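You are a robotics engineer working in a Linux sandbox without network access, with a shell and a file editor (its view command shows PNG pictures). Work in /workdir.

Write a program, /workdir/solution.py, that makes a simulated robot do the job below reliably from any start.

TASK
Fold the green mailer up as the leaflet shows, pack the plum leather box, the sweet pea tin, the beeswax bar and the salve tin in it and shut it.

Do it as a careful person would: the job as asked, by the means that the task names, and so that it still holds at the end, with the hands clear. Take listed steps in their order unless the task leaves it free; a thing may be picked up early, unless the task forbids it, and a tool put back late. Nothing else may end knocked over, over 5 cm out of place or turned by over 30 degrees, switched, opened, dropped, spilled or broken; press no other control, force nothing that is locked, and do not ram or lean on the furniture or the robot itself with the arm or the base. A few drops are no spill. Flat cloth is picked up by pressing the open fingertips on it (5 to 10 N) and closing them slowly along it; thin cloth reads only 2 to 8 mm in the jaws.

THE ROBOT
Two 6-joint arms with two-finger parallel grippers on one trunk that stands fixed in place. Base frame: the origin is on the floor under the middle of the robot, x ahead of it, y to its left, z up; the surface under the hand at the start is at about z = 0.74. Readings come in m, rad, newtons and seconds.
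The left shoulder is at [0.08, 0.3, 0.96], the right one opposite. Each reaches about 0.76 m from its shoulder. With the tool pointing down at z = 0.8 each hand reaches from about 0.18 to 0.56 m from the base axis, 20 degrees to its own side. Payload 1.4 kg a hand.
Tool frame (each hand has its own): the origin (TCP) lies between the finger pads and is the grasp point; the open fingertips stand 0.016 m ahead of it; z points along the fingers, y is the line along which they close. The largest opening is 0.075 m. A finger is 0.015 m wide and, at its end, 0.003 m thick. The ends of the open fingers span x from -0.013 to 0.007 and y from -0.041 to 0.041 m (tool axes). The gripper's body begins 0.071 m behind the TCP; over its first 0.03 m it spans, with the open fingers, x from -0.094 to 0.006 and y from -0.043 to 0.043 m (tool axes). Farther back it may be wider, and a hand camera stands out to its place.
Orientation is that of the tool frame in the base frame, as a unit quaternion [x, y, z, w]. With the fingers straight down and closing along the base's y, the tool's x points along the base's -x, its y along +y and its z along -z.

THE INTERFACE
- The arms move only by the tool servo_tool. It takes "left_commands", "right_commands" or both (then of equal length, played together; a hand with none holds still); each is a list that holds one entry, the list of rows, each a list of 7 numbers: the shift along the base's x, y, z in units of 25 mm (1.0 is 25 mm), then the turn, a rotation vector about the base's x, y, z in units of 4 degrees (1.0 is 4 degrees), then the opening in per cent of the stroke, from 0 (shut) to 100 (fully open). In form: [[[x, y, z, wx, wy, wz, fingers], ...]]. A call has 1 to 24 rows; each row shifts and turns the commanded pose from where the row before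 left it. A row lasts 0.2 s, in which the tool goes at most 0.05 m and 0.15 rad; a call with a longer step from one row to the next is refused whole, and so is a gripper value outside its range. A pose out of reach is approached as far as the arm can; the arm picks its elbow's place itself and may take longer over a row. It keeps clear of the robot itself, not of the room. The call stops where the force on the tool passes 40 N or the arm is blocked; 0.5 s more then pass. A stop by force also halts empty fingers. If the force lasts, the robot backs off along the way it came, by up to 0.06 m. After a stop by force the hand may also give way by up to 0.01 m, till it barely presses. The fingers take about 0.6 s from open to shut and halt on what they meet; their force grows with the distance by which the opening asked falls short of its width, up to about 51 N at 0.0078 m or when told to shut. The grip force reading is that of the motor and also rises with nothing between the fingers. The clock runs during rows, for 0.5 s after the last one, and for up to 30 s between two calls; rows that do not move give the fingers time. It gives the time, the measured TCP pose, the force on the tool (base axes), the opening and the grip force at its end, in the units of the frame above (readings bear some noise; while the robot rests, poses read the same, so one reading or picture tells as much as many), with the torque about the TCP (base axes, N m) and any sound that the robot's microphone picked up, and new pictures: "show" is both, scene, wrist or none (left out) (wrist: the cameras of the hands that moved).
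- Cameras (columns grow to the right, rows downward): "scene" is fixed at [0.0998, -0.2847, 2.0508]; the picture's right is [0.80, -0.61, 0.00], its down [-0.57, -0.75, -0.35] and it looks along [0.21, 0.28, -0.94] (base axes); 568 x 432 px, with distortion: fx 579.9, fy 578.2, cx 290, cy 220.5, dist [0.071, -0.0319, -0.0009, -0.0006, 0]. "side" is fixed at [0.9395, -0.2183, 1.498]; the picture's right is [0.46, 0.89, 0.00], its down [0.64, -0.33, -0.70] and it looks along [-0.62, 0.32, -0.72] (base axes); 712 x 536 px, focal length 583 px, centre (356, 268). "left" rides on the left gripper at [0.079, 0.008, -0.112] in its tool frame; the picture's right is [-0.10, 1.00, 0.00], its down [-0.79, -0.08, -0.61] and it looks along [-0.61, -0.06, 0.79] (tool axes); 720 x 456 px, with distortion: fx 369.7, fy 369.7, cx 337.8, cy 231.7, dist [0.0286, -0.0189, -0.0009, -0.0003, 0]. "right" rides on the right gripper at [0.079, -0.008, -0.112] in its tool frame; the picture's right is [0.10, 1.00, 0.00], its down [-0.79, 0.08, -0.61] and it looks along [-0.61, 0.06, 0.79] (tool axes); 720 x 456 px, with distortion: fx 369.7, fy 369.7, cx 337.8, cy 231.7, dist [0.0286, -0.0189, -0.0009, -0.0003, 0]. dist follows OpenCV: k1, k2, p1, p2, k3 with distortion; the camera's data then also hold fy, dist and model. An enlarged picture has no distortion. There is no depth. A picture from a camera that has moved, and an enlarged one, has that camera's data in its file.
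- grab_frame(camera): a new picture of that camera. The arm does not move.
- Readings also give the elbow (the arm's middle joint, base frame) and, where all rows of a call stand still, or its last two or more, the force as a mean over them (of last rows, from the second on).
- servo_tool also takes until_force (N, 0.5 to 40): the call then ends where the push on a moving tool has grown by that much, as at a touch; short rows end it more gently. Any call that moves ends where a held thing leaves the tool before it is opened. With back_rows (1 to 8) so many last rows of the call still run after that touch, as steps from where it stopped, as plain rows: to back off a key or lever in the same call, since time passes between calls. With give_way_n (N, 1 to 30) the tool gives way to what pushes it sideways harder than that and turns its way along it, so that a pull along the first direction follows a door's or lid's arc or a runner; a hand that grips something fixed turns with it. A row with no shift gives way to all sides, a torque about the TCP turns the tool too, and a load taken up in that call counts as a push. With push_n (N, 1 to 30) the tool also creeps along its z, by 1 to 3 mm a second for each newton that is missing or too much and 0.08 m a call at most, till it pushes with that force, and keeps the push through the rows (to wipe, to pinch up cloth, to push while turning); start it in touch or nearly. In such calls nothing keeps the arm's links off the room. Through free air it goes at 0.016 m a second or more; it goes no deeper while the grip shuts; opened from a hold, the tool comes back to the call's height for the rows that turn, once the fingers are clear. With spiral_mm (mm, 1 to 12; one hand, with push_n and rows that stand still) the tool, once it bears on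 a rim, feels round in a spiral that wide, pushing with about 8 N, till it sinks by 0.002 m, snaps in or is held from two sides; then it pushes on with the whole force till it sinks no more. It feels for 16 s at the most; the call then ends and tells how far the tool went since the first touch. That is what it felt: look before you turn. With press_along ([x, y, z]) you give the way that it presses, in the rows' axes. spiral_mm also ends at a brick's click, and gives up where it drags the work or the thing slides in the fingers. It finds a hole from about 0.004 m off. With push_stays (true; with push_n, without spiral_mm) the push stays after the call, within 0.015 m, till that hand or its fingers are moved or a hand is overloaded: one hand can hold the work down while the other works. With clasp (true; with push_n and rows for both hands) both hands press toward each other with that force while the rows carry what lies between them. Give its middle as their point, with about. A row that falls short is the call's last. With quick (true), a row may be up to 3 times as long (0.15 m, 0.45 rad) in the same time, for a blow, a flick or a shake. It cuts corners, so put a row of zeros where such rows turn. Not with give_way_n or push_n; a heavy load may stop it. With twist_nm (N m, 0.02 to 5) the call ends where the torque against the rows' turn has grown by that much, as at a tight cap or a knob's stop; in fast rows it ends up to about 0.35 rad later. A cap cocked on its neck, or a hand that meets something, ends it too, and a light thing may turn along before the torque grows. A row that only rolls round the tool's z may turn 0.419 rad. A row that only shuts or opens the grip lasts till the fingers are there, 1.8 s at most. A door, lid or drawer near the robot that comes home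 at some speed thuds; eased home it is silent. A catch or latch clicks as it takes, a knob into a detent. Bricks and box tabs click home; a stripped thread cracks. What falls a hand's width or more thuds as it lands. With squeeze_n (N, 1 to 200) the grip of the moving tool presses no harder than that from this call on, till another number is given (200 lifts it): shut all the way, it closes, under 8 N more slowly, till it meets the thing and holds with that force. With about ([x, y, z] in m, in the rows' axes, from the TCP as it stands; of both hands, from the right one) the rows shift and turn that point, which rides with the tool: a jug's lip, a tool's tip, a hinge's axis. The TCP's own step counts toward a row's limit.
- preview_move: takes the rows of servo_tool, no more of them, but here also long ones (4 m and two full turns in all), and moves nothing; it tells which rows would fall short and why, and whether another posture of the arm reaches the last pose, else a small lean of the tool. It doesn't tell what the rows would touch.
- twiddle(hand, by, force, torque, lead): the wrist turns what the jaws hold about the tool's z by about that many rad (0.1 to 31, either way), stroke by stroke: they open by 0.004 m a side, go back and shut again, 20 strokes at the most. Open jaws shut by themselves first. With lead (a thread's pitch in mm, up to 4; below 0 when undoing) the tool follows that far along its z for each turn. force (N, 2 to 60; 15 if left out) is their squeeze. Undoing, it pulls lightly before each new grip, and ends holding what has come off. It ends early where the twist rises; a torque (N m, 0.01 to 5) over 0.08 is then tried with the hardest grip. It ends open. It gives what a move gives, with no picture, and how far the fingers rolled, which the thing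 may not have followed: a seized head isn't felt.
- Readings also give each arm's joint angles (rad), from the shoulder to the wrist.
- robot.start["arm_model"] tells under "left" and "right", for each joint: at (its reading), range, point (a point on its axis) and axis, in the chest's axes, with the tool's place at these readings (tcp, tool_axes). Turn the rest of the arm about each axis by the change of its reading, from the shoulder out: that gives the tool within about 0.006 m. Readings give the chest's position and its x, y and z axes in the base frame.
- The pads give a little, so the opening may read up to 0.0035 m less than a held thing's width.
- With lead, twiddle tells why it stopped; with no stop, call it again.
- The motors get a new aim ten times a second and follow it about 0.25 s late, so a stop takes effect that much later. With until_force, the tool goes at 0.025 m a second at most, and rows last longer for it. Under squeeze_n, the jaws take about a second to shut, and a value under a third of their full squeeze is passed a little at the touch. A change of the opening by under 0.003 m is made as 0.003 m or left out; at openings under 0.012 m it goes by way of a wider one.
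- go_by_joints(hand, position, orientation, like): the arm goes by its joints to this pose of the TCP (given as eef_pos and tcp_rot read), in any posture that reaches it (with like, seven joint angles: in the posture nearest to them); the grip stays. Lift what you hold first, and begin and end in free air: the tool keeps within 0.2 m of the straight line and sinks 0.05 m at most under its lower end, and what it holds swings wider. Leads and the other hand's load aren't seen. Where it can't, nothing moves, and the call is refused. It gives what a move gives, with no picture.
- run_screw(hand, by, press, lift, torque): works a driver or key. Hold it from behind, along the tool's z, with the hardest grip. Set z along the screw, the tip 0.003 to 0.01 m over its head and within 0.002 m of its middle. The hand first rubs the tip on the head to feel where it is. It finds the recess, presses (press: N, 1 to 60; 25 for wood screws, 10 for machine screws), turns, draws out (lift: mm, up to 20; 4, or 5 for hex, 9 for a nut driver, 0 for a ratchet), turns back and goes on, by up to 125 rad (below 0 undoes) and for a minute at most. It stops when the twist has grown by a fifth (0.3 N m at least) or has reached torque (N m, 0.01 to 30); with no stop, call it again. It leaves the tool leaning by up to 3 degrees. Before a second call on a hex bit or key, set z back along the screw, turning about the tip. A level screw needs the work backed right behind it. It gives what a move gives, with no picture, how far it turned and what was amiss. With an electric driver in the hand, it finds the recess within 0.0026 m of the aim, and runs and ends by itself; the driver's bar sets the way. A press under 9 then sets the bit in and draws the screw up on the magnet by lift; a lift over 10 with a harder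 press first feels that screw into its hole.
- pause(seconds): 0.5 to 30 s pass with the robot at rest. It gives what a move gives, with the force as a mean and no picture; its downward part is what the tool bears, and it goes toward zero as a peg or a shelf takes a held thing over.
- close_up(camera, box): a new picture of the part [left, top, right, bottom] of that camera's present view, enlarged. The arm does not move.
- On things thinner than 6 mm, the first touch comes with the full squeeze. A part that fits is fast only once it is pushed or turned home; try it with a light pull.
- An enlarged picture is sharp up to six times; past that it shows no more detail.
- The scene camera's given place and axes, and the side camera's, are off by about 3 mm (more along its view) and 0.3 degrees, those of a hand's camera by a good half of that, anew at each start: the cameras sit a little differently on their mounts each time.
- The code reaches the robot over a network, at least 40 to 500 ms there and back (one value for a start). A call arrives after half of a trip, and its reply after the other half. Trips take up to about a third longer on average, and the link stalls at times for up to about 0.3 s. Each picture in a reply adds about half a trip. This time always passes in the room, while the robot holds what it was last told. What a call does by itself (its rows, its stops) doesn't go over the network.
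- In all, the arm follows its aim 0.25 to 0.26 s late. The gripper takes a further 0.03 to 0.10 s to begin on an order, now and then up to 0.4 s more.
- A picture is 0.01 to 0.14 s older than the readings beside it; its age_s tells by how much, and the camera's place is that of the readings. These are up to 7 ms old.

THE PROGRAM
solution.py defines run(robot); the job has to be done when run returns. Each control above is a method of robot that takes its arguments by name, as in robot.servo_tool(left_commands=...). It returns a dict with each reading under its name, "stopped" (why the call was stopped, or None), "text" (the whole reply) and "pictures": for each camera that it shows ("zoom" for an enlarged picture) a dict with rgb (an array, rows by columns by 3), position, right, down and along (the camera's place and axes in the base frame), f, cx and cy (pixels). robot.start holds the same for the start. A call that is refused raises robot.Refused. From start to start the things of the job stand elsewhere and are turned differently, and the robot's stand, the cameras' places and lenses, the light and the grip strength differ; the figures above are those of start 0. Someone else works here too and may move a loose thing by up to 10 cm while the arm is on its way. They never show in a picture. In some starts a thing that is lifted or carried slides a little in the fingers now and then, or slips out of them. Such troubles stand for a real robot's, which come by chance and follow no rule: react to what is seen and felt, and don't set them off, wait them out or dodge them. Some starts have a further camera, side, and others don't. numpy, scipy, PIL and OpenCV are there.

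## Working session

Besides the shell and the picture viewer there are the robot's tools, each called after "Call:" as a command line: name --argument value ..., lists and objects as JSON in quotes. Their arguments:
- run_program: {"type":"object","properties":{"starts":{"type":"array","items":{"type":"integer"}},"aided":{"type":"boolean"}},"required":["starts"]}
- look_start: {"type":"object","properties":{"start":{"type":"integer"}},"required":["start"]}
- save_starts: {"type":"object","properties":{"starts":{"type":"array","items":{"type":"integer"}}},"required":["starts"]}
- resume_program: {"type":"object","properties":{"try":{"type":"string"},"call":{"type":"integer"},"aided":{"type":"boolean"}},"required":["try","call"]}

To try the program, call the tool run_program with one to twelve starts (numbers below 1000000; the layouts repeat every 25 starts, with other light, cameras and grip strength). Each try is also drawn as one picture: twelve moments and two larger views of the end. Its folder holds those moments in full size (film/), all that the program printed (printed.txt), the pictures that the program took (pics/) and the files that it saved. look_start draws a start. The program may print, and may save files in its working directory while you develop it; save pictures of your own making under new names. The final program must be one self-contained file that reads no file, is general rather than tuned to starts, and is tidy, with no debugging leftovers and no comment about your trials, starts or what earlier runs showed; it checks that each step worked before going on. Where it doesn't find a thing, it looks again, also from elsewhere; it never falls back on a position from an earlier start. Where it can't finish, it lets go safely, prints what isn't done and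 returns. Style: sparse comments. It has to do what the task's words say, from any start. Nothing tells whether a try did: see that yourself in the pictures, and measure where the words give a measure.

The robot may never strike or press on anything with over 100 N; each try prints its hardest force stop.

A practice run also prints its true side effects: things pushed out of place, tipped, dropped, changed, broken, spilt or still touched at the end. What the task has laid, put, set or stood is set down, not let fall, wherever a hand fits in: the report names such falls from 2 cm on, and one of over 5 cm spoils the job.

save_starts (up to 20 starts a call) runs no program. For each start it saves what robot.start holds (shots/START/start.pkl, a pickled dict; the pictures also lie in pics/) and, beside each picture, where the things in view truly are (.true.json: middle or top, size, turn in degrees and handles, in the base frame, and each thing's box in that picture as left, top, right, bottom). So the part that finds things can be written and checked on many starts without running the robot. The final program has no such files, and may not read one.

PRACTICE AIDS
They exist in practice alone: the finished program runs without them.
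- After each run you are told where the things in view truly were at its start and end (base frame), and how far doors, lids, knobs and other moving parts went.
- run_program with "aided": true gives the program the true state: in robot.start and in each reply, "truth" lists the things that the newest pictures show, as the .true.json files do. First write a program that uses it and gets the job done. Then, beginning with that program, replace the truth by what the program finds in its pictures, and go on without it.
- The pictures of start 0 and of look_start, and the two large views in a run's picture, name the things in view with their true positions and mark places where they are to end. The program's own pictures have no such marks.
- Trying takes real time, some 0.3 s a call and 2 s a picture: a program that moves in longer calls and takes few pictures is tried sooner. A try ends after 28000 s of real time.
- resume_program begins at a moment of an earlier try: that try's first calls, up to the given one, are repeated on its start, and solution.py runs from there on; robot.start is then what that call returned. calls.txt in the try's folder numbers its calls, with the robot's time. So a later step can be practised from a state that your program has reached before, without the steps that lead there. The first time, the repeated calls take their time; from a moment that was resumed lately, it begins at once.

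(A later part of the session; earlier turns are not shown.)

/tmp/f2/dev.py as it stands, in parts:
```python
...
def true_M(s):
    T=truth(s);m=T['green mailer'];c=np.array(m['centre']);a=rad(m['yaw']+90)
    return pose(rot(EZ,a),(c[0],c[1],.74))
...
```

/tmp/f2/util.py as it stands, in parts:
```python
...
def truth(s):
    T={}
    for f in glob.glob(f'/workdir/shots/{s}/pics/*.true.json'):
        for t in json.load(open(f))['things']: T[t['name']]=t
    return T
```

```bash
cd /workdir; for s in 20; do grep -v "^   spot\|^   seek\|^   plan\|CHECKP\|  force" runs/042_start$s/log.txt | sed "s/\['stops so far.*//" | cut -c1-200 | sed -n '/STEP 6/,$p' | grep -v "^[0-9]* [0-9]*s .*e\[-\?[0-5], -\?[0-5], -\?[0-5]\][^r]*$" | head -120; done
```

```text
STEP 6 start the front wall 1 place [ 0.385 -0.011  2.943] right None
   hoist right front 55 68 (-1, 48)
   hoist right front 48 0 (1, 24)
   across right 0 0.0 (((-0.088), 0), -1, (0, 0, 0.0))
   hoist left front 55 11 (1, 48)
   across left 0 0.0 (((0.088), 0), 1, (0, 0, 0.0))
84 167s l [-31, 61, 112] e[20, 30, 79] F[-6, 4, 0] g70 r [-78, -160, 41] e[11, -7, 4] F[4, 1, -1] g50  
   LOOK [104, 83] 88 172s dM [-4.4, -2.8] 0.1  Lbe:-2 Ltop:1 Lwing:1 Rbe:-5 Rfe:1 Rwing:1 back:71 lid:1
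   miss [-3.6 -0.7 -0.9]
   MID 93 179s dM [-4.4, -2.8] 0.1  Lbe:-2 Ltop:1 Lwing:1? Rbe:-5? Rfe:43(1) Rwing:1? back:71 lid:1?
   LOOK [864, 820] 98 180s dM [-3.3, -2.6] 0.1  Lbe:-2 Ltop:1 Lwing:1? Rbe:-5? Rfe:17 Rwing:1? back:71 lid:1?
   hoist right front 55 68 (-1, 48)
   hoist right front 48 0 (1, 24)
   LOOK [117, 115] 101 187s dM [-3.2, -2.5] 0.1  Lbe:-2 Linner:1 Ltop:1 Lwing:1? Rbe:-5 Rfe:17 Rwing:1 back:71 lid:1?
   MID 107 196s dM [-4.4, -5.5] -1.9  Lbe:-2? Linner:1 Ltop:1 Lwing:1? Rbe:-5 Rfe:19 Rwing:1 back:69(71) front:48(-0) lid:1?
   LOOK [740, 704] 111 196s dM [-2.5, -3.3] -0.6  Lbe:-2? Linner:1 Ltop:1 Lwing:1? Rbe:-5 Rfe:19 Rwing:1 back:69 front:48 lid:1?
STEP 7 stand the front wall up 1 place [ 0.383 -0.014  1.618] right ear
   grip left 0 4
   LOOK [158, 149] 114 201s dM [-2.1, -3.6] -0.5  Lbe:-2? Linner:1 Ltop:1 Lwing:1? Rbe:-5 Rfe:18 Rwing:1 back:69 front:48 lid:1?
117 207s l [-85, 66, 36] e[0, 6, -1] F[-2, 1, -3] g3  
120 210s r [-16, -152, 37] e[23, 0, -26] F[-6, 1, 2] g75  
   LOOK [848, 775] 125 213s dM [-2.2, -2.7] -0.5  Lbe:-2? Linner:1 Ltop:1 Lwing:1? Rbe:-5 Rfe:19 Rwing:1 back:69?(67) front:86 lid:1?
STEP 8 fold the right front ear 1 place [ 0.383 -0.015  0.47 ] left front
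   LOOK [120, 115] 127 220s dM [-3.2, -2.2] -0.5  Lbe:-2 Linner:1? Ltop:1 Lwing:1? Rbe:-5? Rfe:19 Rwing:1? back:67 front:86 lid:1?
129 224s r [-56, -64, 37] e[-7, 1, -3] F[-2, -2, 2] g0  
   MID 130 224s dM [-3.2, -2.2] 0.5  Lbe:-2? Linner:1? Ltop:1 Lwing:1? Rbe:-5 Rfe:168(19) Rwing:1? back:67 front:86 lid:1?
   LOOK [929, 860] 135 227s dM [-2.4, -2.9] 0.4  Lbe:-2? Linner:1? Ltop:1 Lwing:1? Rbe:-5 Rfe:88 Rwing:1? back:67 front:86 lid:1?
STEP 9 fold the right back ear 1 place [ 0.383 -0.015  0.646] left front
136 236s r [91, -171, 47] e[-11, 2, 4] F[-7, 2, 1] g0  
   LOOK [243, 181] 138 237s dM [-2.9, -2.9] 0.3  Lbe:-2? Linner:1? Ltop:1 Lwing:1? Rbe:-5 Rfe:88(90) Rwing:1 back:67? front:86 lid:1?
   MID 141 242s dM [-2.9, -2.9] 0.3  Lbe:-2? Linner:1? Ltop:1 Lwing:1? Rbe:156(-4) Rfe:88(90) Rwing:1 back:54(67) front:86
   LOOK [931, 843] 146 245s dM [-2.5, -3.0] 0.3  Lbe:-2? Linner:1? Ltop:1 Lwing:1? Rbe:81 Rfe:88 Rwing:1 back:54? front:86
STEP 10 raise the back wall 1 place [ 0.383 -0.015  0.687] left front
147 254s r [176, -143, 89] e[-7, -5, -15] F[-10, 1, 1] g0  
148 256s r [186, -136, 111] e[3, 1, 6] F[-2, 0, 2] g0  
   LOOK [104, 99] 149 256s dM [-3.0, -2.7] 0.2  Lbe:-2 Linner:1 Ltop:1 Lwing:1? Rbe:81 Rfe:88? Rwing:1 back:54 front:87
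150 258s r [178, -103, 112] e[-4, 1, -6] F[-1, -1, -2] g0  
   MID 152 261s dM [-3.0, -2.7] 0.2  Lbe:-2 Linner:1? Ltop:1 Lwing:1? Rbe:81 Rfe:88? Rwing:2 back:92(54) front:86 lid:5(0)
   LOOK [811, 691] 157 264s dM [-2.7, -3.1] 0.1  Lbe:-2 Linner:1 Ltop:1 Lwing:1? Rbe:81 Rfe:88? Rwing:2 back:72 front:87 lid:1
STEP 11 brace the walls 1 place [ 0.384 -0.015  0.866] left front
   bridge right 38 (45, 0, 0)
   LOOK [80, 72] 159 272s dM [-1.9, -3.3] 0.1  Lbe:-2? Linner:1? Ltop:1 Lwing:1? Rbe:81 Rfe:88 Rwing:2 back:72 front:87 lid:1
   MID 162 276s dM [-1.9, -3.3] 0.1  Lbe:-2? Linner:1? Ltop:1? Lwing:1? Rbe:80(81) Rfe:88 Rwing:2 back:86(71) front:87 lid:1
   LOOK [792, 666] 169 280s dM [-2.9, -3.2] 0.1  Lbe:-2? Linner:1? Ltop:1? Lwing:1? Rbe:80(82) Rfe:88 Rwing:2 back:86 front:87 lid:1
STEP 12 fold the left front ear 1 place [ 0.384 -0.015  0.864] right ears
170 291s l [-118, 149, 69] e[-23, -11, 25] F[1, -1, 3] g0  
   LOOK [101, 97] 172 295s dM [-2.6, -3.6] 0.1  Lbe:-2? Linner:1 Ltop:1 Lwing:1? Rbe:80(81) Rfe:88 Rwing:2 back:86 front:87 lid:1
   MID 175 299s dM [-2.6, -3.6] 0.1  Lbe:-2? Lfe:163(-0) Linner:1 Ltop:1 Lwing:1? Rbe:80(81) Rfe:88 Rwing:1 back:86 front:87 lid:1
   LOOK [723, 581] 180 302s dM [-3.0, -3.1] 0.1  Lbe:-2 Lfe:85 Linner:1 Ltop:1 Lwing:1? Rbe:80(82) Rfe:88 Rwing:1 back:86? front:87 lid:1?
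STEP 13 fold the left back ear 1 place [ 0.384 -0.015  0.921] right ears
   LOOK [113, 106] 182 309s dM [-1.9, -2.9] 0.0  Lbe:-2 Lfe:85? Linner:1? Ltop:1 Lwing:1 Rbe:80(82) Rfe:88 Rwing:1 back:86 front:87 lid:1?
   MID 185 314s dM [-1.9, -2.9] 0.0  Lbe:171(-2) Lfe:85 Linner:1 Ltop:1 Lwing:1 Rbe:80(82) Rfe:88 Rwing:1 back:86 front:87 lid:1?
   LOOK [685, 583] 190 317s dM [-2.9, -3.1] 0.0  Lbe:88 Lfe:81 Linner:1 Ltop:1 Lwing:1 Rbe:80(81) Rfe:88 Rwing:1 back:86? front:87? lid:1?
STEP 14 lift the left side 1 place [ 0.384 -0.015  0.969] right ears
   across left 0 7.6 (((0.016), 0), 1, (-8, -16, 7.555555555555555))
   LOOK [114, 104] 192 323s dM [-2.9, -3.6] 0.1  Lbe:88? Lfe:81? Linner:1 Ltop:1 Lwing:1? Rbe:80(81) Rfe:88 Rwing:1 back:86 front:87 lid:1
195 328s l [-12, 225, 3] e[-2, 6, -1] F[-2, 5, 7] g60  
   miss [-1.7  6.3 -0.8]
196 332s l [-18, 116, 118] e[0, -7, -1] F[-5, 4, 0] g60  
   MID 197 332s dM [-2.9, -3.6] 0.1  Lbe:88 Lfe:81 Ltop:-0(2) Lwing:1 Rbe:80(81) Rfe:89 Rwing:1 back:86 front:87 lid:1
   LOOK [679, 587] 202 334s dM [-3.0, -3.4] 0.0  Lbe:88? Lfe:81 Ltop:-0?(2) Lwing:1 Rbe:80 Rfe:89 Rwing:1 back:86 front:87 lid:1
STEP 15 lift the left side 2 place [ 0.384 -0.015  0.995] right ears
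   across left 0 2.8 (((0.016), 0), 1, (-4, -16, 2.7777777777777777))
   LOOK [120, 111] 208 340s dM [-2.7, -3.7] -0.0  Lbe:88? Lfe:81 Linner:-1 Ltop:-0(2) Lwing:1 Rbe:80 Rfe:89 Rwing:1 back:86 front:88 lid:1
   miss [-2.5  1.8 -0.3]
212 348s l [-17, 109, 122] e[1, -9, 0] F[-3, 2, -2] g60  
   MID 213 348s dM [-2.7, -3.7] -0.0  Lbe:88 Lfe:81 Linner:-1 Ltop:-0(2) Lwing:1 Rbe:80 Rfe:89 Rwing:1 back:86 front:88 lid:1
   LOOK [697, 610] 218 350s dM [-2.9, -3.3] -0.0  Lbe:88? Lfe:81 Linner:-1? Ltop:-0?(6) Lwing:1 Rbe:80 Rfe:89 Rwing:1 back:86 front:88 lid:1
STEP 16 lift the left side 3 place [ 0.384 -0.015  1.05 ] right ears
   across left 1 8.9 (((0.016), 0), 1, (-8, -24, 8.88888888888889))
   LOOK [107, 103] 224 356s dM [-2.6, -3.8] -0.1  Lbe:88? Lfe:81 Linner:-2 Ltop:6 Lwing:1 Rbe:80 Rfe:89 Rwing:1 back:86 front:88 lid:1
   miss [-2.6  3.  -0.1]
229 366s l [-19, 111, 119] e[0, -8, -1] F[-3, 3, -1] g60  
   MID 230 366s dM [-2.6, -3.8] -0.1  Lbe:88 Lfe:81 Linner:-2 Ltop:2(5) Lwing:1 Rbe:80 Rfe:89 Rwing:1 back:86 front:88 lid:1
   LOOK [709, 627] 235 367s dM [-2.8, -3.2] -0.1  Lbe:88? Lfe:81 Linner:-2? Ltop:2?(10) Lwing:1 Rbe:80 Rfe:89 Rwing:1 back:86 front:88 lid:1
STEP 17 lift the left side 4 place [ 0.384 -0.015  1.069] right ears
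   across left 0 7.6 (((0.016), 0), 1, (-8, -16, 7.555555555555555))
   LOOK [115, 105] 241 373s dM [-2.4, -3.6] -0.1  Lbe:88? Lfe:81 Linner:-1 Ltop:10 Lwing:1 Rbe:79 Rfe:89 Rwing:1 back:86 front:88 lid:1
   miss [-1.8  2.7 -0.2]
   MID 247 383s dM [-2.4, -3.6] -0.1  Lbe:88 Lfe:85(82) Linner:10(-1) Louter:50(-0) Ltop:38(9) Lwing:1 Rbe:79 Rfe:89 Rwing:1 back:86 front:88 lid:1?
   LOOK [697, 601] 252 384s dM [-2.8, -3.1] -0.2  Lbe:88? Lfe:85 Linner:10?(1) Louter:50?(18) Ltop:38?(16) Lwing:1 Rbe:79 Rfe:89 Rwing:1 back:86 front:88 lid:1
STEP 18 fold the left side 1 place [ 0.384 -0.015  1.155] right ears
   across left 0 0.7 (((-0.012), (0.0)), 1, (-32, -42, 0.6944444444444445))
   LOOK [104, 98] 254 389s dM [-2.3, -2.5] -0.1  Lbe:88? Lfe:85? Louter:50?(18) Ltop:17 Lwing:1? Rbe:79 Rfe:89 Rwing:1 back:86 front:88 lid:1
   MID 260 399s dM [-2.3, -2.5] -0.1  Lbe:90 Lfe:89(85) Linner:20(1) Louter:88(18) Ltop:97(16) Lwing:1 Rbe:79 Rfe:89 Rwing:1 back:86 front:88 lid:1
261 401s l [8, 102, 28] e[-4, -2, 7] F[-7, 5, 15] g22  
   MID 262 401s dM [-2.3, -2.5] -0.1  Lbe:90 Lfe:90(85) Linner:68(1) Louter:89(18) Ltop:95(16) Lwing:1? Rbe:79 Rfe:89 Rwing:1 back:86 front:88? lid:1?
263 402s l [8, 103, 27] e[-4, -2, 6] F[-7, 4, 14] g22  
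   MID 264 402s dM [-2.3, -2.5] -0.1  Lbe:90 Lfe:90(85) Linner:70(1) Louter:89(18) Ltop:93(16) Lwing:1? Rbe:79 Rfe:89 Rwing:1 back:86 front:88? lid:1?
   MID 267 406s dM [-2.3, -2.5] -0.1  Lbe:90 Lfe:90(85) Linner:73(1) Louter:89(18) Ltop:91(16) Lwing:1? Rbe:79 Rfe:89 Rwing:1 back:86 front:88? lid:1?
   MID 271 409s dM [-2.3, -2.5] -0.1  Lbe:90 Lfe:90(85) Linner:109(1) Louter:90(18) Ltop:71(16) Lwing:1? Rbe:79 Rfe:89 Rwing:1 back:86(84) front:88? lid:1?
TROUBLE Failure('the arms would come too near each other') 
   LOOK [588, 411] 277 411s dM [-2.8, -2.8] -0.1  Lbe:90 Lfe:90(92) Linner:102(-0) Louter:90(73) Ltop:77(19) Lwing:1? Rbe:79 Rfe:89 Rwing:1 back:86 front:88? lid:1?
STEP 19 fold the left side 2 place [ 0.384 -0.015  1.133] right ears
   across left 0 0.7 (((-0.012), (0.0)), 1, (-32, -42, 0.6944444444444445))
TROUBLE Failure('there is no clear way for the hands') 
278 424s l [8, 97, 24] e[-3, 19, -7] F[-1, 7, 1] g29  
   LOOK [569, 462] 282 424s dM [-3.1, -1.4] -0.1  Lbe:90 Lfe:90(92) Linner:101(-1) Louter:90(89) Ltop:78(20) Lwing:1? Rbe:79(81) Rfe:89(91) Rwing:1 back:86 front:88? lid:1?
STEP 20 fold the left side 3 place [ 0.384 -0.017  1.088] right ears
   across left 0 0.7 (((-0.012), (0.0)), 1, (-32, -42, 0.6944444444444445))
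TROUBLE Failure('there is no clear way for the hands') 
284 438s l [-32, 98, 30] e[6, 18, -1] F[5, 0, -2] g29  ['heard: click, click']
   LOOK [573, 441] 288 438s dM [-3.2, -0.6] 0.1  Lbe:90 Lfe:90(92) Linner:99(-2) Louter:90 Ltop:80(-4) Lwing:1? Rbe:72(75) Rfe:88(90) Rwing:1 back:86 front:88 lid:1?
STEP 21 fold the left side 4 place [ 0.378 -0.015  3.898] right ears
   across left 0 0.7 (((-0.012), (0.0)), 1, (-32, -42, 0.6944444444444445))
   LOOK [68, 2] 292 453s dM [-0.3, -2.1] -1.9 tilt17 Lbe:90 Lfe:90(92) Linner:99(-2) Louter:90 Ltop:80(-4) Lwing:1? Rbe:73(75) Rfe:91 Router:17(-1) Rwing:1 back:87 front:88 lid:1?
   LOOK [670, 186] 296 453s dM [-7.4, 10.3] 1.9 tilt17 Lbe:90 Lfe:90(92) Linner:99(-3) Louter:90(88) Ltop:80(-4) Lwing:1?(64) Rbe:73(77) Rfe:91(93) Rinner:-0?(-2) Router:17(-15) Rwing:1(6) back:87 fro
TROUBLE Failure('the mailer has moved') 
   LOOK [670, 204] 300 453s dM [-6.4, 8.8] 1.9 tilt15 Lbe:90 Lfe:90(92) Linner:99(-2) Louter:90(87) Ltop:80(-3) Lwing:1?(65) Rbe:72(75) Rfe:89(91) Rinner:-0?(-2) Router:16(25) Rtop:0?(32) Rwing:1(7) b
STEP 22 fold the left side 5 place [ 0.384 -0.025  0.108] right ears
   across left 96 3.2 (((-0.004), (1.0)), 1, (-32, -45, 2.1736111111111107))
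   LOOK [56, 9] 302 485s dM [-6.4, 8.5] 1.9 tilt14 Lbe:90 Lfe:90(92) Linner:99(-2) Louter:90(85) Ltop:80(-2) Lwing:1(65) Rbe:71(75) Rfe:88(91) Rinner:-0?(-2) Router:15(25) Rtop:0?(32) Rwing:1(7) back:
   LOOK [665, 189] 306 485s dM [-5.6, 5.0] 1.8 tilt14 Lbe:90 Lfe:90(94) Linner:99(-2) Louter:90(95) Ltop:80(-2) Lwing:1(69) Rbe:71 Rfe:88(91) Rinner:-0?(-2) Router:14(21) Rtop:0?(32) Rwing:1(4) back:8
310 508s l [2, 149, 53] e[-2, 41, -2] F[-10, 16, 20] g52  
   MID 311 508s dM [-3.6, 5.0] 0.8  Lbe:91 Lfe:90(94) Linner:99(-2) Louter:90(95) Ltop:80(-2) Lwing:1(69) Rbe:65(71) Rfe:78(91) Rinner:-0?(-2) Router:5(21) Rtop:0?(32) Rwing:1(4) back:88 front:88?(91)
312 510s l [10, 146, 44] e[5, 39, 22] F[-14, 14, 31] g18  
   MID 313 510s dM [-3.6, 4.0] 0.8  Lbe:91 Lfe:91(94) Linner:99(-2) Louter:90(95) Ltop:80(-2) Lwing:1(69) Rbe:65(71) Rfe:79(91) Rinner:-0?(-2) Router:5(21) Rtop:0?(32) Rwing:1(4) back:88? front:88?(91
314 511s l [12, 139, 41] e[8, 32, 19] F[-10, 11, 24] g1  
   MID 315 511s dM [-3.6, 4.0] 0.8  Lbe:91 Lfe:91(94) Linner:99(-2) Louter:90(95) Ltop:80(-2) Lwing:1(69) Rbe:65(71) Rfe:78(91) Rinner:-0?(-2) Router:5(21) Rtop:0?(32) Rwing:1(4) back:88? front:88?(91
TROUBLE Failure('the arms would come too near each other') 
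```

```bash
cd /workdir; for s in 23; do grep -v "^   seek\|^   plan\|CHECKP\|  force\|  hoist" runs/042_start$s/log.txt | sed "s/\['stops so far.*//; s/ [LR]\(wing\|top\|inner\|fe\|outer\):-\?1?\?\( \|$\)/ /g; s/ [LR]\(wing\|top\|inner\|fe\|outer\):-\?1?\?\( \|$\)/ /g; s/ lid:1?\?//" | cut -c1-190 | sed -n '/STEP 6/,$p' | grep -v "^[0-9]* [0-9]*s .*e\[-\?[0-5], -\?[0-5], -\?[0-5]\][^r']*$" | head -170; done
```

```text
STEP 6 start the front wall 1 place [0.4   0.036 0.956] right None
   across left 0 0.0 (((0.088), 0), 1, (0, 0, 0.0))
   across right 0 0.0 (((-0.088), 0), -1, (0, 0, 0.0))
   LOOK [109, 86] 89 192s dM [1.5, -1.0] 0.0  Lbe:-2 Lwing:1 Rbe:-6 back:74 front:1 tuck:-1
   miss [-3.2 -0.1  1.4]
93 199s l [-91, 112, 49] e[0, -12, 3] F[-1, 2, -2] g50  
   MID 94 199s dM [1.5, -1.0] 0.0  Lbe:-2? Lfe:61(1) Rbe:-6 back:74 tuck:-1?
   LOOK [766, 699] 99 201s dM [2.0, -0.6] 0.0  Lbe:-2? Lfe:28 Rbe:-6 back:74 tuck:-1?
   LOOK [104, 97] 102 210s dM [2.3, -0.8] 0.0  Lbe:-2 Lfe:28 Rbe:-6 back:74 tuck:-1?
   MID 108 220s dM [-1.7, -1.7] -1.0  Lbe:-2 Lfe:27(28) Rbe:-6? back:72(74) front:48(0) tuck:-1?
   LOOK [789, 744] 112 220s dM [1.8, -1.5] 0.3  Lbe:-2 Lfe:27 Rbe:-6? back:72 front:48 tuck:-1?
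STEP 7 stand the front wall up 1 place [ 0.396  0.035 -0.313] left ear
   grip right 0 4
   LOOK [144, 110] 114 226s dM [1.3, -0.9] 0.3  Lbe:-2 Lfe:26 Rbe:-6? back:72? front:48 tuck:-1?
117 231s r [-87, -66, 33] e[-2, -6, -3] F[-3, -2, -2] g8  
119 234s l [-90, 130, 36] e[-4, 1, 6] F[-2, 1, 2] g75  
120 236s l [-25, 145, 47] e[18, -1, -18] F[-7, -1, 1] g75  
   LOOK [706, 659] 125 238s dM [1.4, -1.4] 0.0  Lbe:-2 Lfe:28 Rbe:-6? back:72?(69) front:86 tuck:-1?
STEP 8 fold the left front ear 1 place [0.395 0.038 0.974] right front
   LOOK [125, 116] 127 246s dM [0.6, -1.0] -0.0  Lbe:-2 Lfe:28 Rbe:-6? back:69 front:86 tuck:-1?
129 251s l [-55, 62, 40] e[-7, -2, -1] F[-3, 0, 3] g0  
   MID 130 251s dM [0.6, -1.0] -0.0  Lbe:-2 Lfe:166(28) Rbe:-6? back:69 front:86 tuck:-1?
   LOOK [762, 683] 135 253s dM [1.4, -1.3] 0.0  Lbe:-2 Lfe:88 Rbe:-6? Rfe:1(-0) back:69? front:86 tuck:-1?
STEP 9 fold the left back ear 1 place [0.395 0.038 0.973] right front
   LOOK [131, 101] 137 263s dM [1.0, -1.0] 0.1  Lbe:-2 Lfe:88 Rbe:-6? back:69? front:86 tuck:-1?
   MID 140 269s dM [2.0, -1.0] 0.1  Lbe:160(-2) Lfe:88 Rbe:-6? back:59(70) front:86 tuck:-1?
   LOOK [817, 701] 145 272s dM [2.4, -1.1] 0.1  Lbe:84 Lfe:88(90) Rbe:-6? back:59? front:86 tuck:-1?
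STEP 10 raise the back wall 1 place [0.395 0.038 0.892] right front
146 282s l [153, 146, 163] e[-22, 20, 35] F[-8, -1, 0] g0  
   LOOK [124, 116] 148 286s dM [2.7, -1.1] 0.1  Lbe:84 Lfe:88? Rbe:-6 back:59 front:86 tuck:-1
   MID 151 290s dM [2.7, -1.1] 0.1  Lbe:84 Lfe:88? Rbe:-6 back:92(59) front:86 lid:5(0) tuck:-1
   LOOK [812, 732] 156 293s dM [2.7, -1.1] 0.2  Lbe:84 Lfe:88? Rbe:-6 back:74 front:86 tuck:-1
STEP 11 brace the walls 1 place [0.394 0.038 0.85 ] right front
   bridge left 35 (45, 0, 0)
   LOOK [81, 73] 158 302s dM [2.9, -1.1] 0.2  Lbe:84 Lfe:88 Rbe:-6? back:74 front:86 tuck:-1?
   MID 161 306s dM [2.9, -1.1] 0.2  Lbe:84 Lfe:88 Rbe:-6? back:87(74) front:86 tuck:-1?
   LOOK [665, 516] 168 311s dM [2.5, -0.9] 0.1  Lbe:84(86) Lfe:88 Rbe:-6? back:87 front:86 tuck:-1?
STEP 12 fold the right front ear 1 place [0.395 0.038 0.861] left ears
169 322s r [-112, -144, 73] e[-21, 14, 22] F[3, 2, -1] g0  
   LOOK [132, 127] 171 325s dM [2.7, -0.7] 0.1  Lbe:84(86) Lfe:88 Rbe:-6? back:88 front:86 tuck:-1?
173 330s r [-55, -65, 36] e[-7, 0, -4] F[2, 0, -3] g0  
   MID 174 330s dM [2.7, -0.7] 0.1  Lbe:84(86) Lfe:89 Rbe:-6? Rfe:167(0) back:88 front:86 tuck:-1?
   LOOK [824, 695] 179 332s dM [2.4, -1.1] 0.1  Lbe:84(86) Lfe:89 Rbe:-6 Rfe:88 back:88 front:86 tuck:-1?
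STEP 13 fold the right back ear 1 place [0.395 0.038 0.861] left ears
   LOOK [69, 65] 181 341s dM [2.7, -0.6] 0.1  Lbe:83(86) Lfe:89 Rbe:-6 Rfe:88? back:88 front:86? tuck:-1?
   MID 184 346s dM [2.7, -0.6] 0.1  Lbe:83(86) Lfe:89 Rbe:166(-5) Rfe:88 back:88 front:86? tuck:-1?
   LOOK [814, 660] 189 349s dM [2.4, -1.1] 0.2  Lbe:83(86) Lfe:89(90) Rbe:87 Rfe:87 back:88? front:86? tuck:-1?
STEP 14 lift the right side 1 place [0.395 0.038 0.824] left ears
   across right 1 7.6 (((-0.016), 0), -1, (8, 16, 7.555555555555555))
   LOOK [122, 111] 191 358s dM [2.8, -0.6] 0.3  Lbe:83(86) Lfe:89(90) Rbe:87? Rfe:87? back:88 front:86 tuck:-1?
   miss [-2.7 -0.8 -0.9]
   MID 196 367s dM [2.8, -0.6] 0.3  Lbe:83(86) Lfe:89 Rbe:87? Rfe:87 Rinner:12(0) Router:51(-0) Rtop:38(1) back:88 front:86 tuck:-1?
   LOOK [749, 590] 201 369s dM [2.5, -0.9] 0.2  Lbe:83 Lfe:89 Rbe:87? Rfe:87 Rinner:12?(7) Router:51?(20) Rtop:38?(9) back:88 front:86 tuck:-1?
STEP 15 fold the right side 1 place [0.394 0.038 0.838] left ears
   across right 0 0.7 (((0.012), (0.0)), -1, (32, 42, 0.6944444444444445))
   LOOK [106, 100] 203 375s dM [3.2, -1.4] 0.2  Lbe:83 Lfe:89 Rbe:87? Rfe:87? Rinner:0(6) Router:51?(19) Rtop:16(10) back:88 front:86 tuck:-1?
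206 383s r [8, -99, 54] e[-4, 6, -1] F[-1, -1, 5] g53  
   MID 207 383s dM [3.2, -1.4] 0.2  Lbe:83 Lfe:89 Rbe:89 Rfe:90(88) Rinner:16(6) Router:88(19) Rtop:98(10) back:88 front:86 tuck:-1?
208 385s r [8, -102, 29] e[-4, 2, 8] F[-7, -6, 14] g22  
   MID 209 385s dM [3.2, -1.4] 0.2  Lbe:83 Lfe:89 Rbe:90 Rfe:90(88) Rinner:67(6) Router:89(19) Rtop:96(10) back:88 front:86? tuck:-1?
210 387s r [8, -103, 28] e[-4, 2, 8] F[-8, -5, 14] g21  
   MID 211 387s dM [3.2, -1.4] 0.2  Lbe:83 Lfe:89 Rbe:90 Rfe:90(88) Rinner:71(6) Router:90(19) Rtop:92(10) back:88 front:86? tuck:-1?
213 391s r [14, -96, 16] e[1, 7, 2] F[-2, 1, 24] g26  
   MID 214 391s dM [3.2, -1.4] 0.2  Lbe:83 Lfe:88 Rbe:90 Rfe:90(88) Rinner:73(6) Router:89(19) Rtop:91(10) back:88 front:86? tuck:-1?
   MID 217 395s dM [3.2, -1.4] 0.2 tilt1 Lbe:83 Lfe:88 Lwing:1 Rbe:90 Rfe:90(88) Rinner:108(6) Router:90(19) Rtop:73(10) back:88 front:86? tuck:-1?
219 399s r [11, -101, 12] e[-1, 5, -2] F[0, 4, 30] g9  ['heard: click, click']
   MID 220 399s dM [3.2, -1.4] 0.2  Lbe:82(84) Lfe:88(90) Lwing:1 Rbe:90 Rfe:90(88) Rinner:92(6) Router:90(19) Rtop:88(10) back:88 front:86? tuck:-1?
   LOOK [530, 412] 227 403s dM [2.2, -1.2] 0.1  Lbe:82 Lfe:88 Lwing:1 Rbe:90 Rfe:90(87) Rinner:92 Router:90 Rtop:89 back:88 front:86? tuck:-1?
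STEP 16 lift the left side 1 place [0.395 0.038 0.875] right side
   across left 3 8.9 (((0.016), 0), 1, (-8, -24, 8.88888888888889))
   LOOK [122, 112] 229 412s dM [2.5, -1.1] 0.1  Lbe:82? Lfe:88? Lwing:1? Rbe:90 Rfe:90(87) Rinner:92 Router:90 Rtop:89 back:88 front:86 tuck:-1?
   miss [-2.   0.1 -0.6]
   MID 234 422s dM [2.4, -2.1] 0.1  Lbe:85(83) Lfe:88 Linner:13(1) Louter:49(0) Ltop:39(2) Rbe:90 Rfe:90(87) Rinner:91 Router:90 Rtop:89 back:88 front:86 tuck:-1?
   LOOK [607, 478] 239 424s dM [2.4, -1.8] -0.1  Lbe:85? Lfe:88 Linner:2(7) Louter:49?(19) Ltop:39?(10) Rbe:90 Rfe:90(87) Rinner:91 Router:90 Rtop:89 back:88 front:86 tuck:-1?
STEP 17 fold the left side 1 place [0.395 0.038 1.111] right side
   across left 0 0.7 (((-0.012), (0.0)), 1, (-32, -42, 0.6944444444444445))
   LOOK [105, 98] 241 432s dM [3.2, -1.7] -0.2  Lbe:85? Lfe:88? Linner:2(7) Louter:18 Ltop:17(11) Rbe:90 Rfe:90(87) Rinner:91 Router:90 Rtop:89 back:88 front:86 tuck:-1?
244 440s l [14, 97, 58] e[2, -8, 3] F[0, 1, 6] g54  
   MID 245 440s dM [3.2, -1.7] -0.2  Lbe:89(85) Lfe:89 Linner:18(7) Louter:86(19) Ltop:92(11) Rbe:90? Rfe:90(87) Rinner:91 Router:90 Rtop:89 back:88 front:86 tuck:-1?
246 442s l [12, 100, 30] e[0, -4, 9] F[-9, 3, 17] g22  
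   MID 247 442s dM [3.2, -1.7] -0.2  Lbe:90(85) Lfe:90 Linner:66(7) Louter:89(19) Ltop:96(11) Rbe:90? Rfe:90(87) Rinner:91 Router:90 Rtop:89 back:88? front:86? tuck:-1?
248 444s l [12, 100, 30] e[0, -5, 9] F[-8, 3, 16] g21  
   MID 249 444s dM [3.2, -1.7] -0.2  Lbe:90(85) Lfe:90 Linner:72(7) Louter:90(19) Ltop:91(11) Rbe:90? Rfe:90(87) Rinner:91 Router:90 Rtop:89 back:88? front:86? tuck:-1?
251 448s l [21, 95, 20] e[8, -5, 5] F[-2, 2, 24] g26  
   MID 252 448s dM [4.2, -1.7] -0.2  Lbe:90(85) Lfe:90 Linner:74(7) Louter:89(19) Ltop:90(11) Rbe:90? Rfe:90(87) Rinner:91 Router:90 Rtop:89 back:88 front:86? tuck:-1?
   MID 255 452s dM [3.2, -1.7] -0.2 tilt1 Lbe:90(85) Lfe:90 Linner:108(7) Louter:90(19) Ltop:72(11) Rbe:90? Rfe:90(87) Rinner:91 Router:90 Rtop:90 back:88 front:86? tuck:-1?
257 456s l [17, 102, 15] e[4, -1, 1] F[1, -2, 28] g10  ['heard: click, click']
   MID 258 456s dM [3.2, -1.7] -0.2  Lbe:90(85) Lfe:90 Linner:90(7) Louter:90(19) Ltop:91(11) Rbe:90? Rfe:90(87) Rinner:91 Router:90 Rtop:90 back:88 front:86? tuck:-1?
260 458s l [18, 101, 18] e[6, -2, 3] F[-1, 1, 17] g9  
   LOOK [448, 314] 267 462s dM [3.0, -0.9] -0.3  Lbe:90(82) Lfe:90 Linner:90 Louter:90 Ltop:91 Rbe:90? Rfe:90(84) Rinner:90 Router:90 Rtop:89 back:89 front:86?(89) tuck:-1?
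STEP 18 centre the box 1 place [0.394 0.037 1.286] left side
   slide left [3. 0. 0. 0. 0.]
270 475s l [36, 68, 19] e[6, 1, 4] F[1, 2, 17] g9  
   LOOK [500, 401] 274 475s dM [3.2, -0.7] 0.5  Lbe:90(83) Lfe:90 Linner:90 Louter:90 Ltop:91 Rbe:90? Rfe:90?(83) Rinner:90 Router:90? Rtop:89? back:89 front:89 tuck:-1?
STEP 19 pack item 1 of 4 1 place [0.411 0.004 0.489] left side
   carry right plum leather box 5 (0, 0) 30 0 3 2
   spot plum leather box right 0.64 [-9, 2, 0, 0]
   LOOK [117, 100] 286 501s dM [2.3, 1.9] -0.3  Lbe:90(83) Lfe:90 Linner:89 Louter:90 Ltop:90 Rbe:90? Rfe:90(83) Rinner:90 Router:90 Rtop:89 back:89 front:89 tuck:-1
STEP 20 pack item 2 of 4 1 place [0.411 0.004 0.328] None None
   carry left beeswax bar 11 (0, 8) 30 3 6 2
   spot beeswax bar left 0.2 [-9, -3, 0, -1]
   spot beeswax bar scene 0.0 [0, 1, 0, 0]
   spot beeswax bar side 0.72 [-3, 1, 0, 0]
   LOOK [94, 86] 302 530s dM [0.7, -2.3] 0.2  Lbe:90(83) Lfe:90 Linner:89 Louter:90 Ltop:90 Rbe:90? Rfe:90(83) Rinner:90 Router:90 Rtop:89 back:89 front:89(87) tuck:-1
STEP 21 pack item 3 of 4 1 place [0.409 0.004 0.76 ] None None
   carry right salve tin 120 (300, 0) 30 66 52 1
   carry left sweet pea tin 1 (90, 0) 20 0 0 0
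   spot sweet pea tin left 0.61 [-4, 0, 0, 0]
316 562s l [-33, 7, 98] e[1, 0, -6] F[-5, 4, -2] g60  
   LOOK [173, 144] 317 562s dM [3.3, -2.4] 0.1  Lbe:90(83) Lfe:90 Linner:89 Louter:90 Ltop:90 Rbe:90? Rfe:90(83) Rinner:90 Router:90 Rtop:89 back:89 front:89 tuck:-1
STEP 22 pack item 4 of 4 1 place [0.407 0.005 0.877] None None
   carry right salve tin 91 (300, 0) 30 66 23 1
   carry right salve tin 1 (15, 0) 0 0 0 2
   spot salve tin right 0.51 [-5, 1, 0, -74]
TROUBLE Failure('the salve tin has moved') 
   LOOK [489, 372] 328 576s dM [3.7, -1.4] 0.0  Lbe:90(83) Lfe:90(82) Linner:89 Louter:90 Ltop:90 Rbe:90? Rfe:90(83) Rinner:90 Router:90 Rtop:89 back:89 front:89 tuck:-1?
STEP 23 pack item 4 of 4 2 place [0.406 0.004 0.959] None None
   carry right salve tin 420 (270, 0) 30 389 28 1
   carry right salve tin 11 (0, 0) 0 10 0 0
   carry left salve tin 1335 (270, 0) 50 1323 8 0
   spot salve tin right 0.67 [-4, 2, 0, -74]
TROUBLE Failure('the arms would come too near each other') 
   LOOK [410, 299] 336 585s dM [4.3, -1.4] 0.1  Lbe:90(83) Lfe:90(83) Linner:89 Louter:90 Ltop:90 Rbe:90? Rfe:90(83) Rinner:90 Router:90 Rtop:89 back:89? front:89? tuck:-1?
STEP 24 pack item 4 of 4 3 place [0.406 0.004 0.924] None None
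   carry right salve tin 385 (270, 0) 30 362 21 1
   carry right salve tin 11 (0, 0) 0 10 0 2
   carry left salve tin 1336 (270, 0) 50 1325 8 0
   spot salve tin right 0.67 [-5, 1, 0, -74]
TROUBLE Failure('the arms would come too near each other') 
   LOOK [413, 299] 344 593s dM [4.2, -1.5] 0.0  Lbe:90(83) Lfe:90(83) Linner:89 Louter:90 Ltop:90 Rbe:90? Rfe:90(83) Rinner:90 Router:90 Rtop:89 back:89? front:89? tuck:-1?
STEP 25 pack item 4 of 4 4 place [0.406 0.004 0.952] None None
   carry right salve tin 424 (270, 0) 30 398 23 1
   carry right salve tin 11 (0, 0) 0 10 0 2
   carry left salve tin 1327 (270, 0) 50 1316 8 0
   spot salve tin right 0.67 [-5, 2, 0, -74]
TROUBLE Failure('the arms would come too near each other') 
   LOOK [366, 265] 353 603s dM [3.6, -1.4] 0.0  Lbe:90(83) Lfe:90(82) Linner:89 Louter:90 Ltop:90 Rbe:90? Rfe:90(83) Rinner:90 Router:90 Rtop:89 back:89? front:89? tuck:-1?
STEP 26 pack item 4 of 4 5 place [0.406 0.004 0.986] None None
   carry right salve tin 439 (270, 0) 30 409 28 1
   carry right salve tin 11 (0, 0) 0 10 0 2
   carry left salve tin 1322 (270, 0) 50 1308 10 0
   spot salve tin right 0.66 [-6, 2, 0, -74]
TROUBLE Failure('the arms would come too near each other') 
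   LOOK [396, 300] 361 612s dM [4.2, -1.5] 0.0  Lbe:90(83) Lfe:90(83) Linner:89 Louter:90 Ltop:90 Rbe:90? Rfe:90(83) Rinner:90 Router:90 Rtop:89 back:89? front:89? tuck:-1?
RESULT pack item 4 of 4
   MID 363 621s dM [4.2, -1.5] 0.0  Lbe:90?(83) Lfe:90(83) Linner:89 Louter:90 Ltop:90 Rbe:90? Rfe:90(83) Rinner:90 Router:90 Rtop:89 back:89? front:89? tuck:-1?
END 08:20:10 cpu 128
```

```bash
cd /workdir; cat > t1b.py <<'E'
from dry import *
from collections import defaultdict
D=defaultdict(list)
for st in range(25):
    M=true_M(st)
    for n,t in truth(st).items():
        if not n.startswith('green') and 'centre' in t: D[n].append([*(np.array(t['centre'])-(M[0,3],M[1,3],.74))*1000,*np.array(t.get('size',(0,0,0)))*1000,t.get('yaw',0),st])
for n,v in D.items():
    v=np.array(v); print(f'{n:28s}',len(v),'x',v[:,0].min().round(),v[:,0].max().round(),'y',v[:,1].min().round(),v[:,1].max().round(),'z',v[0,2].round(),'size',v[0,3:6].round())
for n in ('press gauge',): print(np.array(D[n])[:,[0,1,7]].round().T)
print({n:np.round(t['centre'],3).tolist() for n,t in truth(23).items() if not n.startswith('green mailer ') and 'centre' in t})
E
python3 t1b.py; cat runs/042_start23/printed.txt | tail -5; grep -n "STEP 2" -A32 runs/042_start23/log.txt | cut -c1-170 | head -60; sed -n 85,147p src/a_core.py; grep -n "def tool\|def joints\|def trunk" -A7 src/d_view.py
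```

```text
plum leather box             25 x -118.0 205.0 y -406.0 -182.0 z 9.0 size [70. 45. 18.]
sweet pea tin                25 x -38.0 311.0 y 221.0 350.0 z 8.0 size [60. 42. 17.]
beeswax bar                  25 x -141.0 200.0 y 214.0 373.0 z 8.0 size [70. 30. 17.]
salve tin                    25 x -123.0 279.0 y -414.0 -189.0 z 9.0 size [48. 48. 18.]
leaflet                      2 x 30.0 51.0 y -744.0 -680.0 z 133.0 size [420. 193. 265.]
follower disc                1 x 230.0 230.0 y -490.0 -490.0 z 13.0 size [80. 80. 26.]
pusher block                 1 x 230.0 230.0 y -390.0 -390.0 z 20.0 size [40. 40. 40.]
Could not pack item 4 of 4 at this try: the salve tin has moved
Could not pack item 4 of 4 at this try: the arms would come too near each other
Could not pack item 4 of 4 at this try: the arms would come too near each other
Could not pack item 4 of 4 at this try: the arms would come too near each other
Could not pack item 4 of 4 at this try: the arms would come too near each other
14:STEP 2 move the beeswax bar aside 1 place [  0.348   0.089 -22.808] None None
15-CHECKPOINT 02 11 t=16.4 07:25:36 cpu 14
16-   carry left beeswax bar 6 (0, 0) 0 0 5 3
17-12 31s l [-136, 198, 64] e[-2, 0, 0] F[4, -1, -1] g54 r [113, -376, 172] e[-2, -3, -2] F[4, 0, 1] g40  
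18-   spot beeswax bar left 0.71 [0, 1, 0, 0]
19-14 33s l [-135, 200, 30] e[-2, 0, -1] F[0, -1, 2] g54  
20-15 35s l [-135, 200, 2] e[-3, 1, -2] F[1, 0, 2] g54  
21-16 38s l [-136, 200, 1] e[-3, 0, -3] F[0, -1, 3] g30  
22-17 40s l [-134, 201, 53] e[-2, 1, -1] F[-1, 0, -3] g30  
23-18 41s l [-125, 246, 98] e[-1, 2, 0] F[-2, -1, -2] g30  
24-19 43s l [-127, 244, 28] e[-3, 1, -2] F[1, -2, 1] g30  
25-20 44s l [-124, 245, 30] e[0, 2, 0] F[-1, 0, -2] g30  
26-21 47s l [-125, 243, 1] e[-1, 0, -2] F[0, 1, 3] g30  
27-22 50s l [-124, 243, 99] e[0, 0, 1] F[1, 1, -2] g37  
28-STEP 3 start the back wall 1 place [  0.348   0.089 -22.808] None None
29-CHECKPOINT 03 22 t=50.1 07:27:07 cpu 15
30-   hoist left back 65 0 (1, 0)
31-   across left 0 0.0 (((-0.088), 0), 1, (0, 0, 0.0))
32-   plan left 0 0 4.2 [100. -32.  19.]
33-23 55s l [86, 151, 36] e[-2, -2, -2] F[-8, 2, 0] g50 r [98, -31, 31] e[-2, 1, -2] F[-6, -5, 0] g70  
34-24 56s r [96, -33, 8] e[-4, -1, -4] F[0, 0, 1] g70  
35-25 59s r [95, -28, 3] e[-5, 3, 0] F[-1, 0, 21] g70  
36-   LOOK [118, 105] 26 59s dM [1.7, -0.9] -0.1  
37-27 61s l [85, 150, 6] e[-3, -3, -4] F[-2, 1, 2] g50  
38-28 62s l [86, 152, 10] e[-2, 0, 0] F[2, -1, -2] g50  
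39-29 64s l [88, 154, 2] e[0, 1, 0] F[-5, 0, 6] g50  
40-30 65s l [89, 143, 3] e[1, 1, 1] F[8, 3, 0] g50  
41-   miss [0.7 0.9 1.3]
42-31 67s l [88, 125, 48] e[0, -1, 1] F[4, 3, 0] g50  
43-   MID 32 67s dM [1.7, -0.9] -0.1  Lbe:46(0)
44-      force left [ 0.1 -4.5 -1.5] ff [-0.  -4.4 -1.3]
45-33 69s l [88, 143, 78] e[0, 3, 1] F[0, 1, -2] g50  
46-   LOOK [923, 831] 37 69s dM [2.2, -0.9] -0.2  Lbe:19
--
318:STEP 20 pack item 2 of 4 1 place [0.411 0.004 0.328] None None
319-CHECKPOINT 20 291 t=511.4 08:13:02 cpu 102
320-   carry left beeswax bar 11 (0, 8) 30 3 6 2
321-292 516s l [-103, 340, 57] e[-2, -1, -1] F[4, 0, -1] g54 r [-107, -305, 172] e[-4, -1, -2] F[4, 2, 1] g40  
322-   spot beeswax bar left 0.2 [-9, -3, 0, -1]
323-   spot beeswax bar scene 0.0 [0, 1, 0, 0]
324-   spot beeswax bar side 0.72 [-3, 1, 0, 0]
325-296 518s l [-93, 349, 29] e[-1, -2, -2] F[0, -1, 2] g54  
326-297 519s l [-92, 349, 30] e[-1, -1, -1] F[2, -1, -2] g54  
327-298 521s l [-84, 357, 4] e[-3, -2, -2] F[-2, -1, 3] g54  
328-299 524s l [-82, 358, 5] e[-1, -1, -2] F[-2, -1, 1] g30  
329-300 526s l [-82, 359, 55] e[-2, 0, -2] F[-1, 0, -4] g30  
330-301 530s l [-12, 64, 104] e[-1, 1, -3] F[-4, 4, 0] g30  
331-   LOOK [94, 86] 302 530s dM [0.7, -2.3] 0.2  Lbe:90(83) Lfe:90 Linner:89 Louter:90 Ltop:90 Rbe:90? Rfe:90(83) Rinner:90 Router:90 Rtop:89 Rwing:-1 back:89 front:89(8
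332-303 532s l [-4, 67, 34] e[-3, 1, -4] F[-2, 0, 1] g30  
333-304 533s l [-3, 68, 35] e[-2, 2, -4] F[2, -3, -2] g30  
334-305 534s l [-1, 66, 38] e[0, 0, 0] F[3, -4, -1] g30  
335-306 537s l [2, 70, 10] e[-2, 2, -1] F[-2, 0, 6] g30  
336-307 540s l [-10, 63, 108] e[1, 0, 1] F[2, 0, -2] g37  
337:STEP 21 pack item 3 of 4 1 place [0.409 0.004 0.76 ] None None
338-CHECKPOINT 21 307 t=539.7 08:14:39 cpu 103
339-   carry right salve tin 120 (300, 0) 30 66 52 1
340-   carry left sweet pea tin 1 (90, 0) 20 0 0 0
341-308 546s l [128, 379, 58] e[-4, 0, -4] F[1, -1, 2] g75  
342-   spot sweet pea tin left 0.61 [-4, 0, 0, 0]
343-310 548s l [128, 392, 27] e[-2, -1, -5] F[-1, -1, 2] g75  


Q_MIN = np.array([-2.583, -1.536, 0.035, -1.536, 0.035, -2.059])
Q_MAX = np.array([3.019, 2.059, 3.054, 1.536, 3.107, 2.059])
STIFFNESS = np.array([80, 80, 80, 10, 10, 10.0])
UPPER_ARM, FOREARM = 0.264, np.hypot(0.245, 0.06)
DOWN = np.diag([-1.0, 1.0, -1.0])
TIP, PALM, SLANT = mm(0, 0, 16), mm(6, 0, -71), mm(-33, 0, -6.4)
STROKE = 0.075


def joint_frames(hand, q):
    """Tool pose, and a point and the axis of each joint."""
    s = SIDE[hand]
    q0, q1, q2, q3, q4, q5 = np.moveaxis(q, -1, 0)[..., None]
    ahead = np.cos(q0) * EX - s * np.sin(q0) * EY
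    across = np.cos(q0) * EY + s * np.sin(q0) * EX

    def slanted(angle):
        return np.sin(angle) * ahead + np.cos(angle) * EZ

    foot = 0 * ahead + (0.06, 0.3 * s, 0.96)
    shoulder = foot + 0.02 * ahead
    elbow = shoulder + UPPER_ARM * slanted(q1)
    top = elbow + 0.245 * slanted(q1 + q2) + 0.06 * slanted(q1 + q2 - np.pi / 2)
    down, forward = slanted(q1 + q2 + q3), slanted(q1 + q2 + q3 - np.pi / 2)
    wrist = top + 0.074 * down
    z, side = np.sin(q4) * down - s * np.cos(q4) * across, np.sin(q4) * across + s * np.cos(q4) * down
    x, y = -np.cos(q5) * forward - s * np.sin(q5) * side, np.cos(q5) * side - s * np.sin(q5) * forward
    return (pose(np.stack([x, y, z], -1), wrist + 0.044 * x + 0.1663 * z),
            np.stack([foot, shoulder, elbow, top, wrist, wrist], -2),
            np.stack([0 * ahead - s * EZ, across, across, across, s * forward, -s * z], -2))


def give(hand, q, push, contact=TIP):
    """How far the soft joints' aims must lead for this point of the tool to exert this force."""
    T, points, axes = joint_frames(hand, q)
    tip = T[..., None, :3, :] @ (*contact, 1)
    return np.cross(axes, tip - points) @ np.asarray(push, float) / STIFFNESS


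def solve_joints(hand, T):
    """Elbow-up joint angles for tool poses; the elbow's angle is negative where the arm is too short."""
    s = SIDE[hand]
    x, y, z = np.moveaxis(T[..., :3, :] @ (-0.044, 0, -0.1663, 1) - (0.06, 0.3 * s, 0.96), -1, 0)
    yaw = np.arctan2(y, x)
    R = T[..., :3, :3] @ DOWN
    cos, sin = np.cos(yaw)[..., None], np.sin(yaw)[..., None]
    ahead, across = cos * R[..., 0, :] + sin * R[..., 1, :], cos * R[..., 1, :] - sin * R[..., 0, :]
    pitch = np.arctan2(ahead[..., 2], R[..., 2, 2])
    lean = -np.arcsin(np.clip(across[..., 2], -1, 1))
    roll = np.arctan2(across[..., 0], across[..., 1])
    u, v = np.hypot(x, y) - 0.02 + 0.074 * np.sin(pitch), z + 0.074 * np.cos(pitch)
    c = (u * u + v * v - UPPER_ARM ** 2 - FOREARM ** 2) / (2 * UPPER_ARM * FOREARM)
    bend = np.arccos(np.clip(c, -1, 1))
    shoulder = np.arctan2(u, v) - np.arctan2(FOREARM * np.sin(bend), UPPER_ARM + FOREARM * np.cos(bend))
    elbow = np.where(c > 1, -c, bend + np.arctan2(0.06, 0.245))
    return np.stack([-s * yaw, shoulder, elbow, pitch + np.pi - shoulder - elbow, np.pi / 2 + s * lean, s * roll], -1)


def joint_room(q):
    """How far the joints are from their limits, and the elbow and the wrist from lying straight."""
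    return np.min([np.minimum(q - Q_MIN, Q_MAX - q).min(-1), q[..., 2] - 0.5, q[..., 4] - 0.09], 0)
201:    def trunk(self):
202-        return nudge(CHEST, self['trunk']) @ inv(CHEST)
203-
204:    def tool(self, hand, q):
205-        return self.trunk @ joint_frames(hand, q + self[hand + ' joints'])[0]
206-
207:    def joints(self, hand, T):
208-        return solve_joints(hand, inv(self.trunk) @ T) - self[hand + ' joints']
209-
210-    def aim(self, view):
211-        """Put the view's camera where it is believed to be; returns how each unknown moves the world in it."""
212-        camera, moves = view.camera, np.zeros((len(self.x), 6))
213-        if camera in HANDS:
214-            T, points, axes = joint_frames(camera, view.q + self[camera + ' joints'])Traceback (most recent call last):
  File "/workdir/t1b.py", line 10, in <module>
    for n in ('press gauge',): print(np.array(D[n])[:,[0,1,7]].round().T)
                                     ~~~~~~~~~~~~~~^^^^^^^^^^^
IndexError: too many indices for array: array is 1-dimensional, but 2 were indexed
```

```bash
cd /workdir; ls runs/042_start23/film; python3 - <<'E'
from PIL import Image
import glob
F=sorted(glob.glob('runs/042_start23/film/*.png'))
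W=Image.new('RGB',(4*400,3*330))
for k,f in enumerate(F):
    m=Image.open(f); s=m.size[0]/568
    W.paste(m.crop([int(v*s) for v in (328,40,568,238+0)]).resize((400,330),Image.LANCZOS),(k%4*400,k//4*330))
W.save('pics/a.png')
E
```

```text
00_0s.png
01_31s.png
02_56s.png
03_80s.png
04_115s.png
05_160s.png
06_192s.png
07_247s.png
08_322s.png
09_403s.png
10_501s.png
11_622s.png
```

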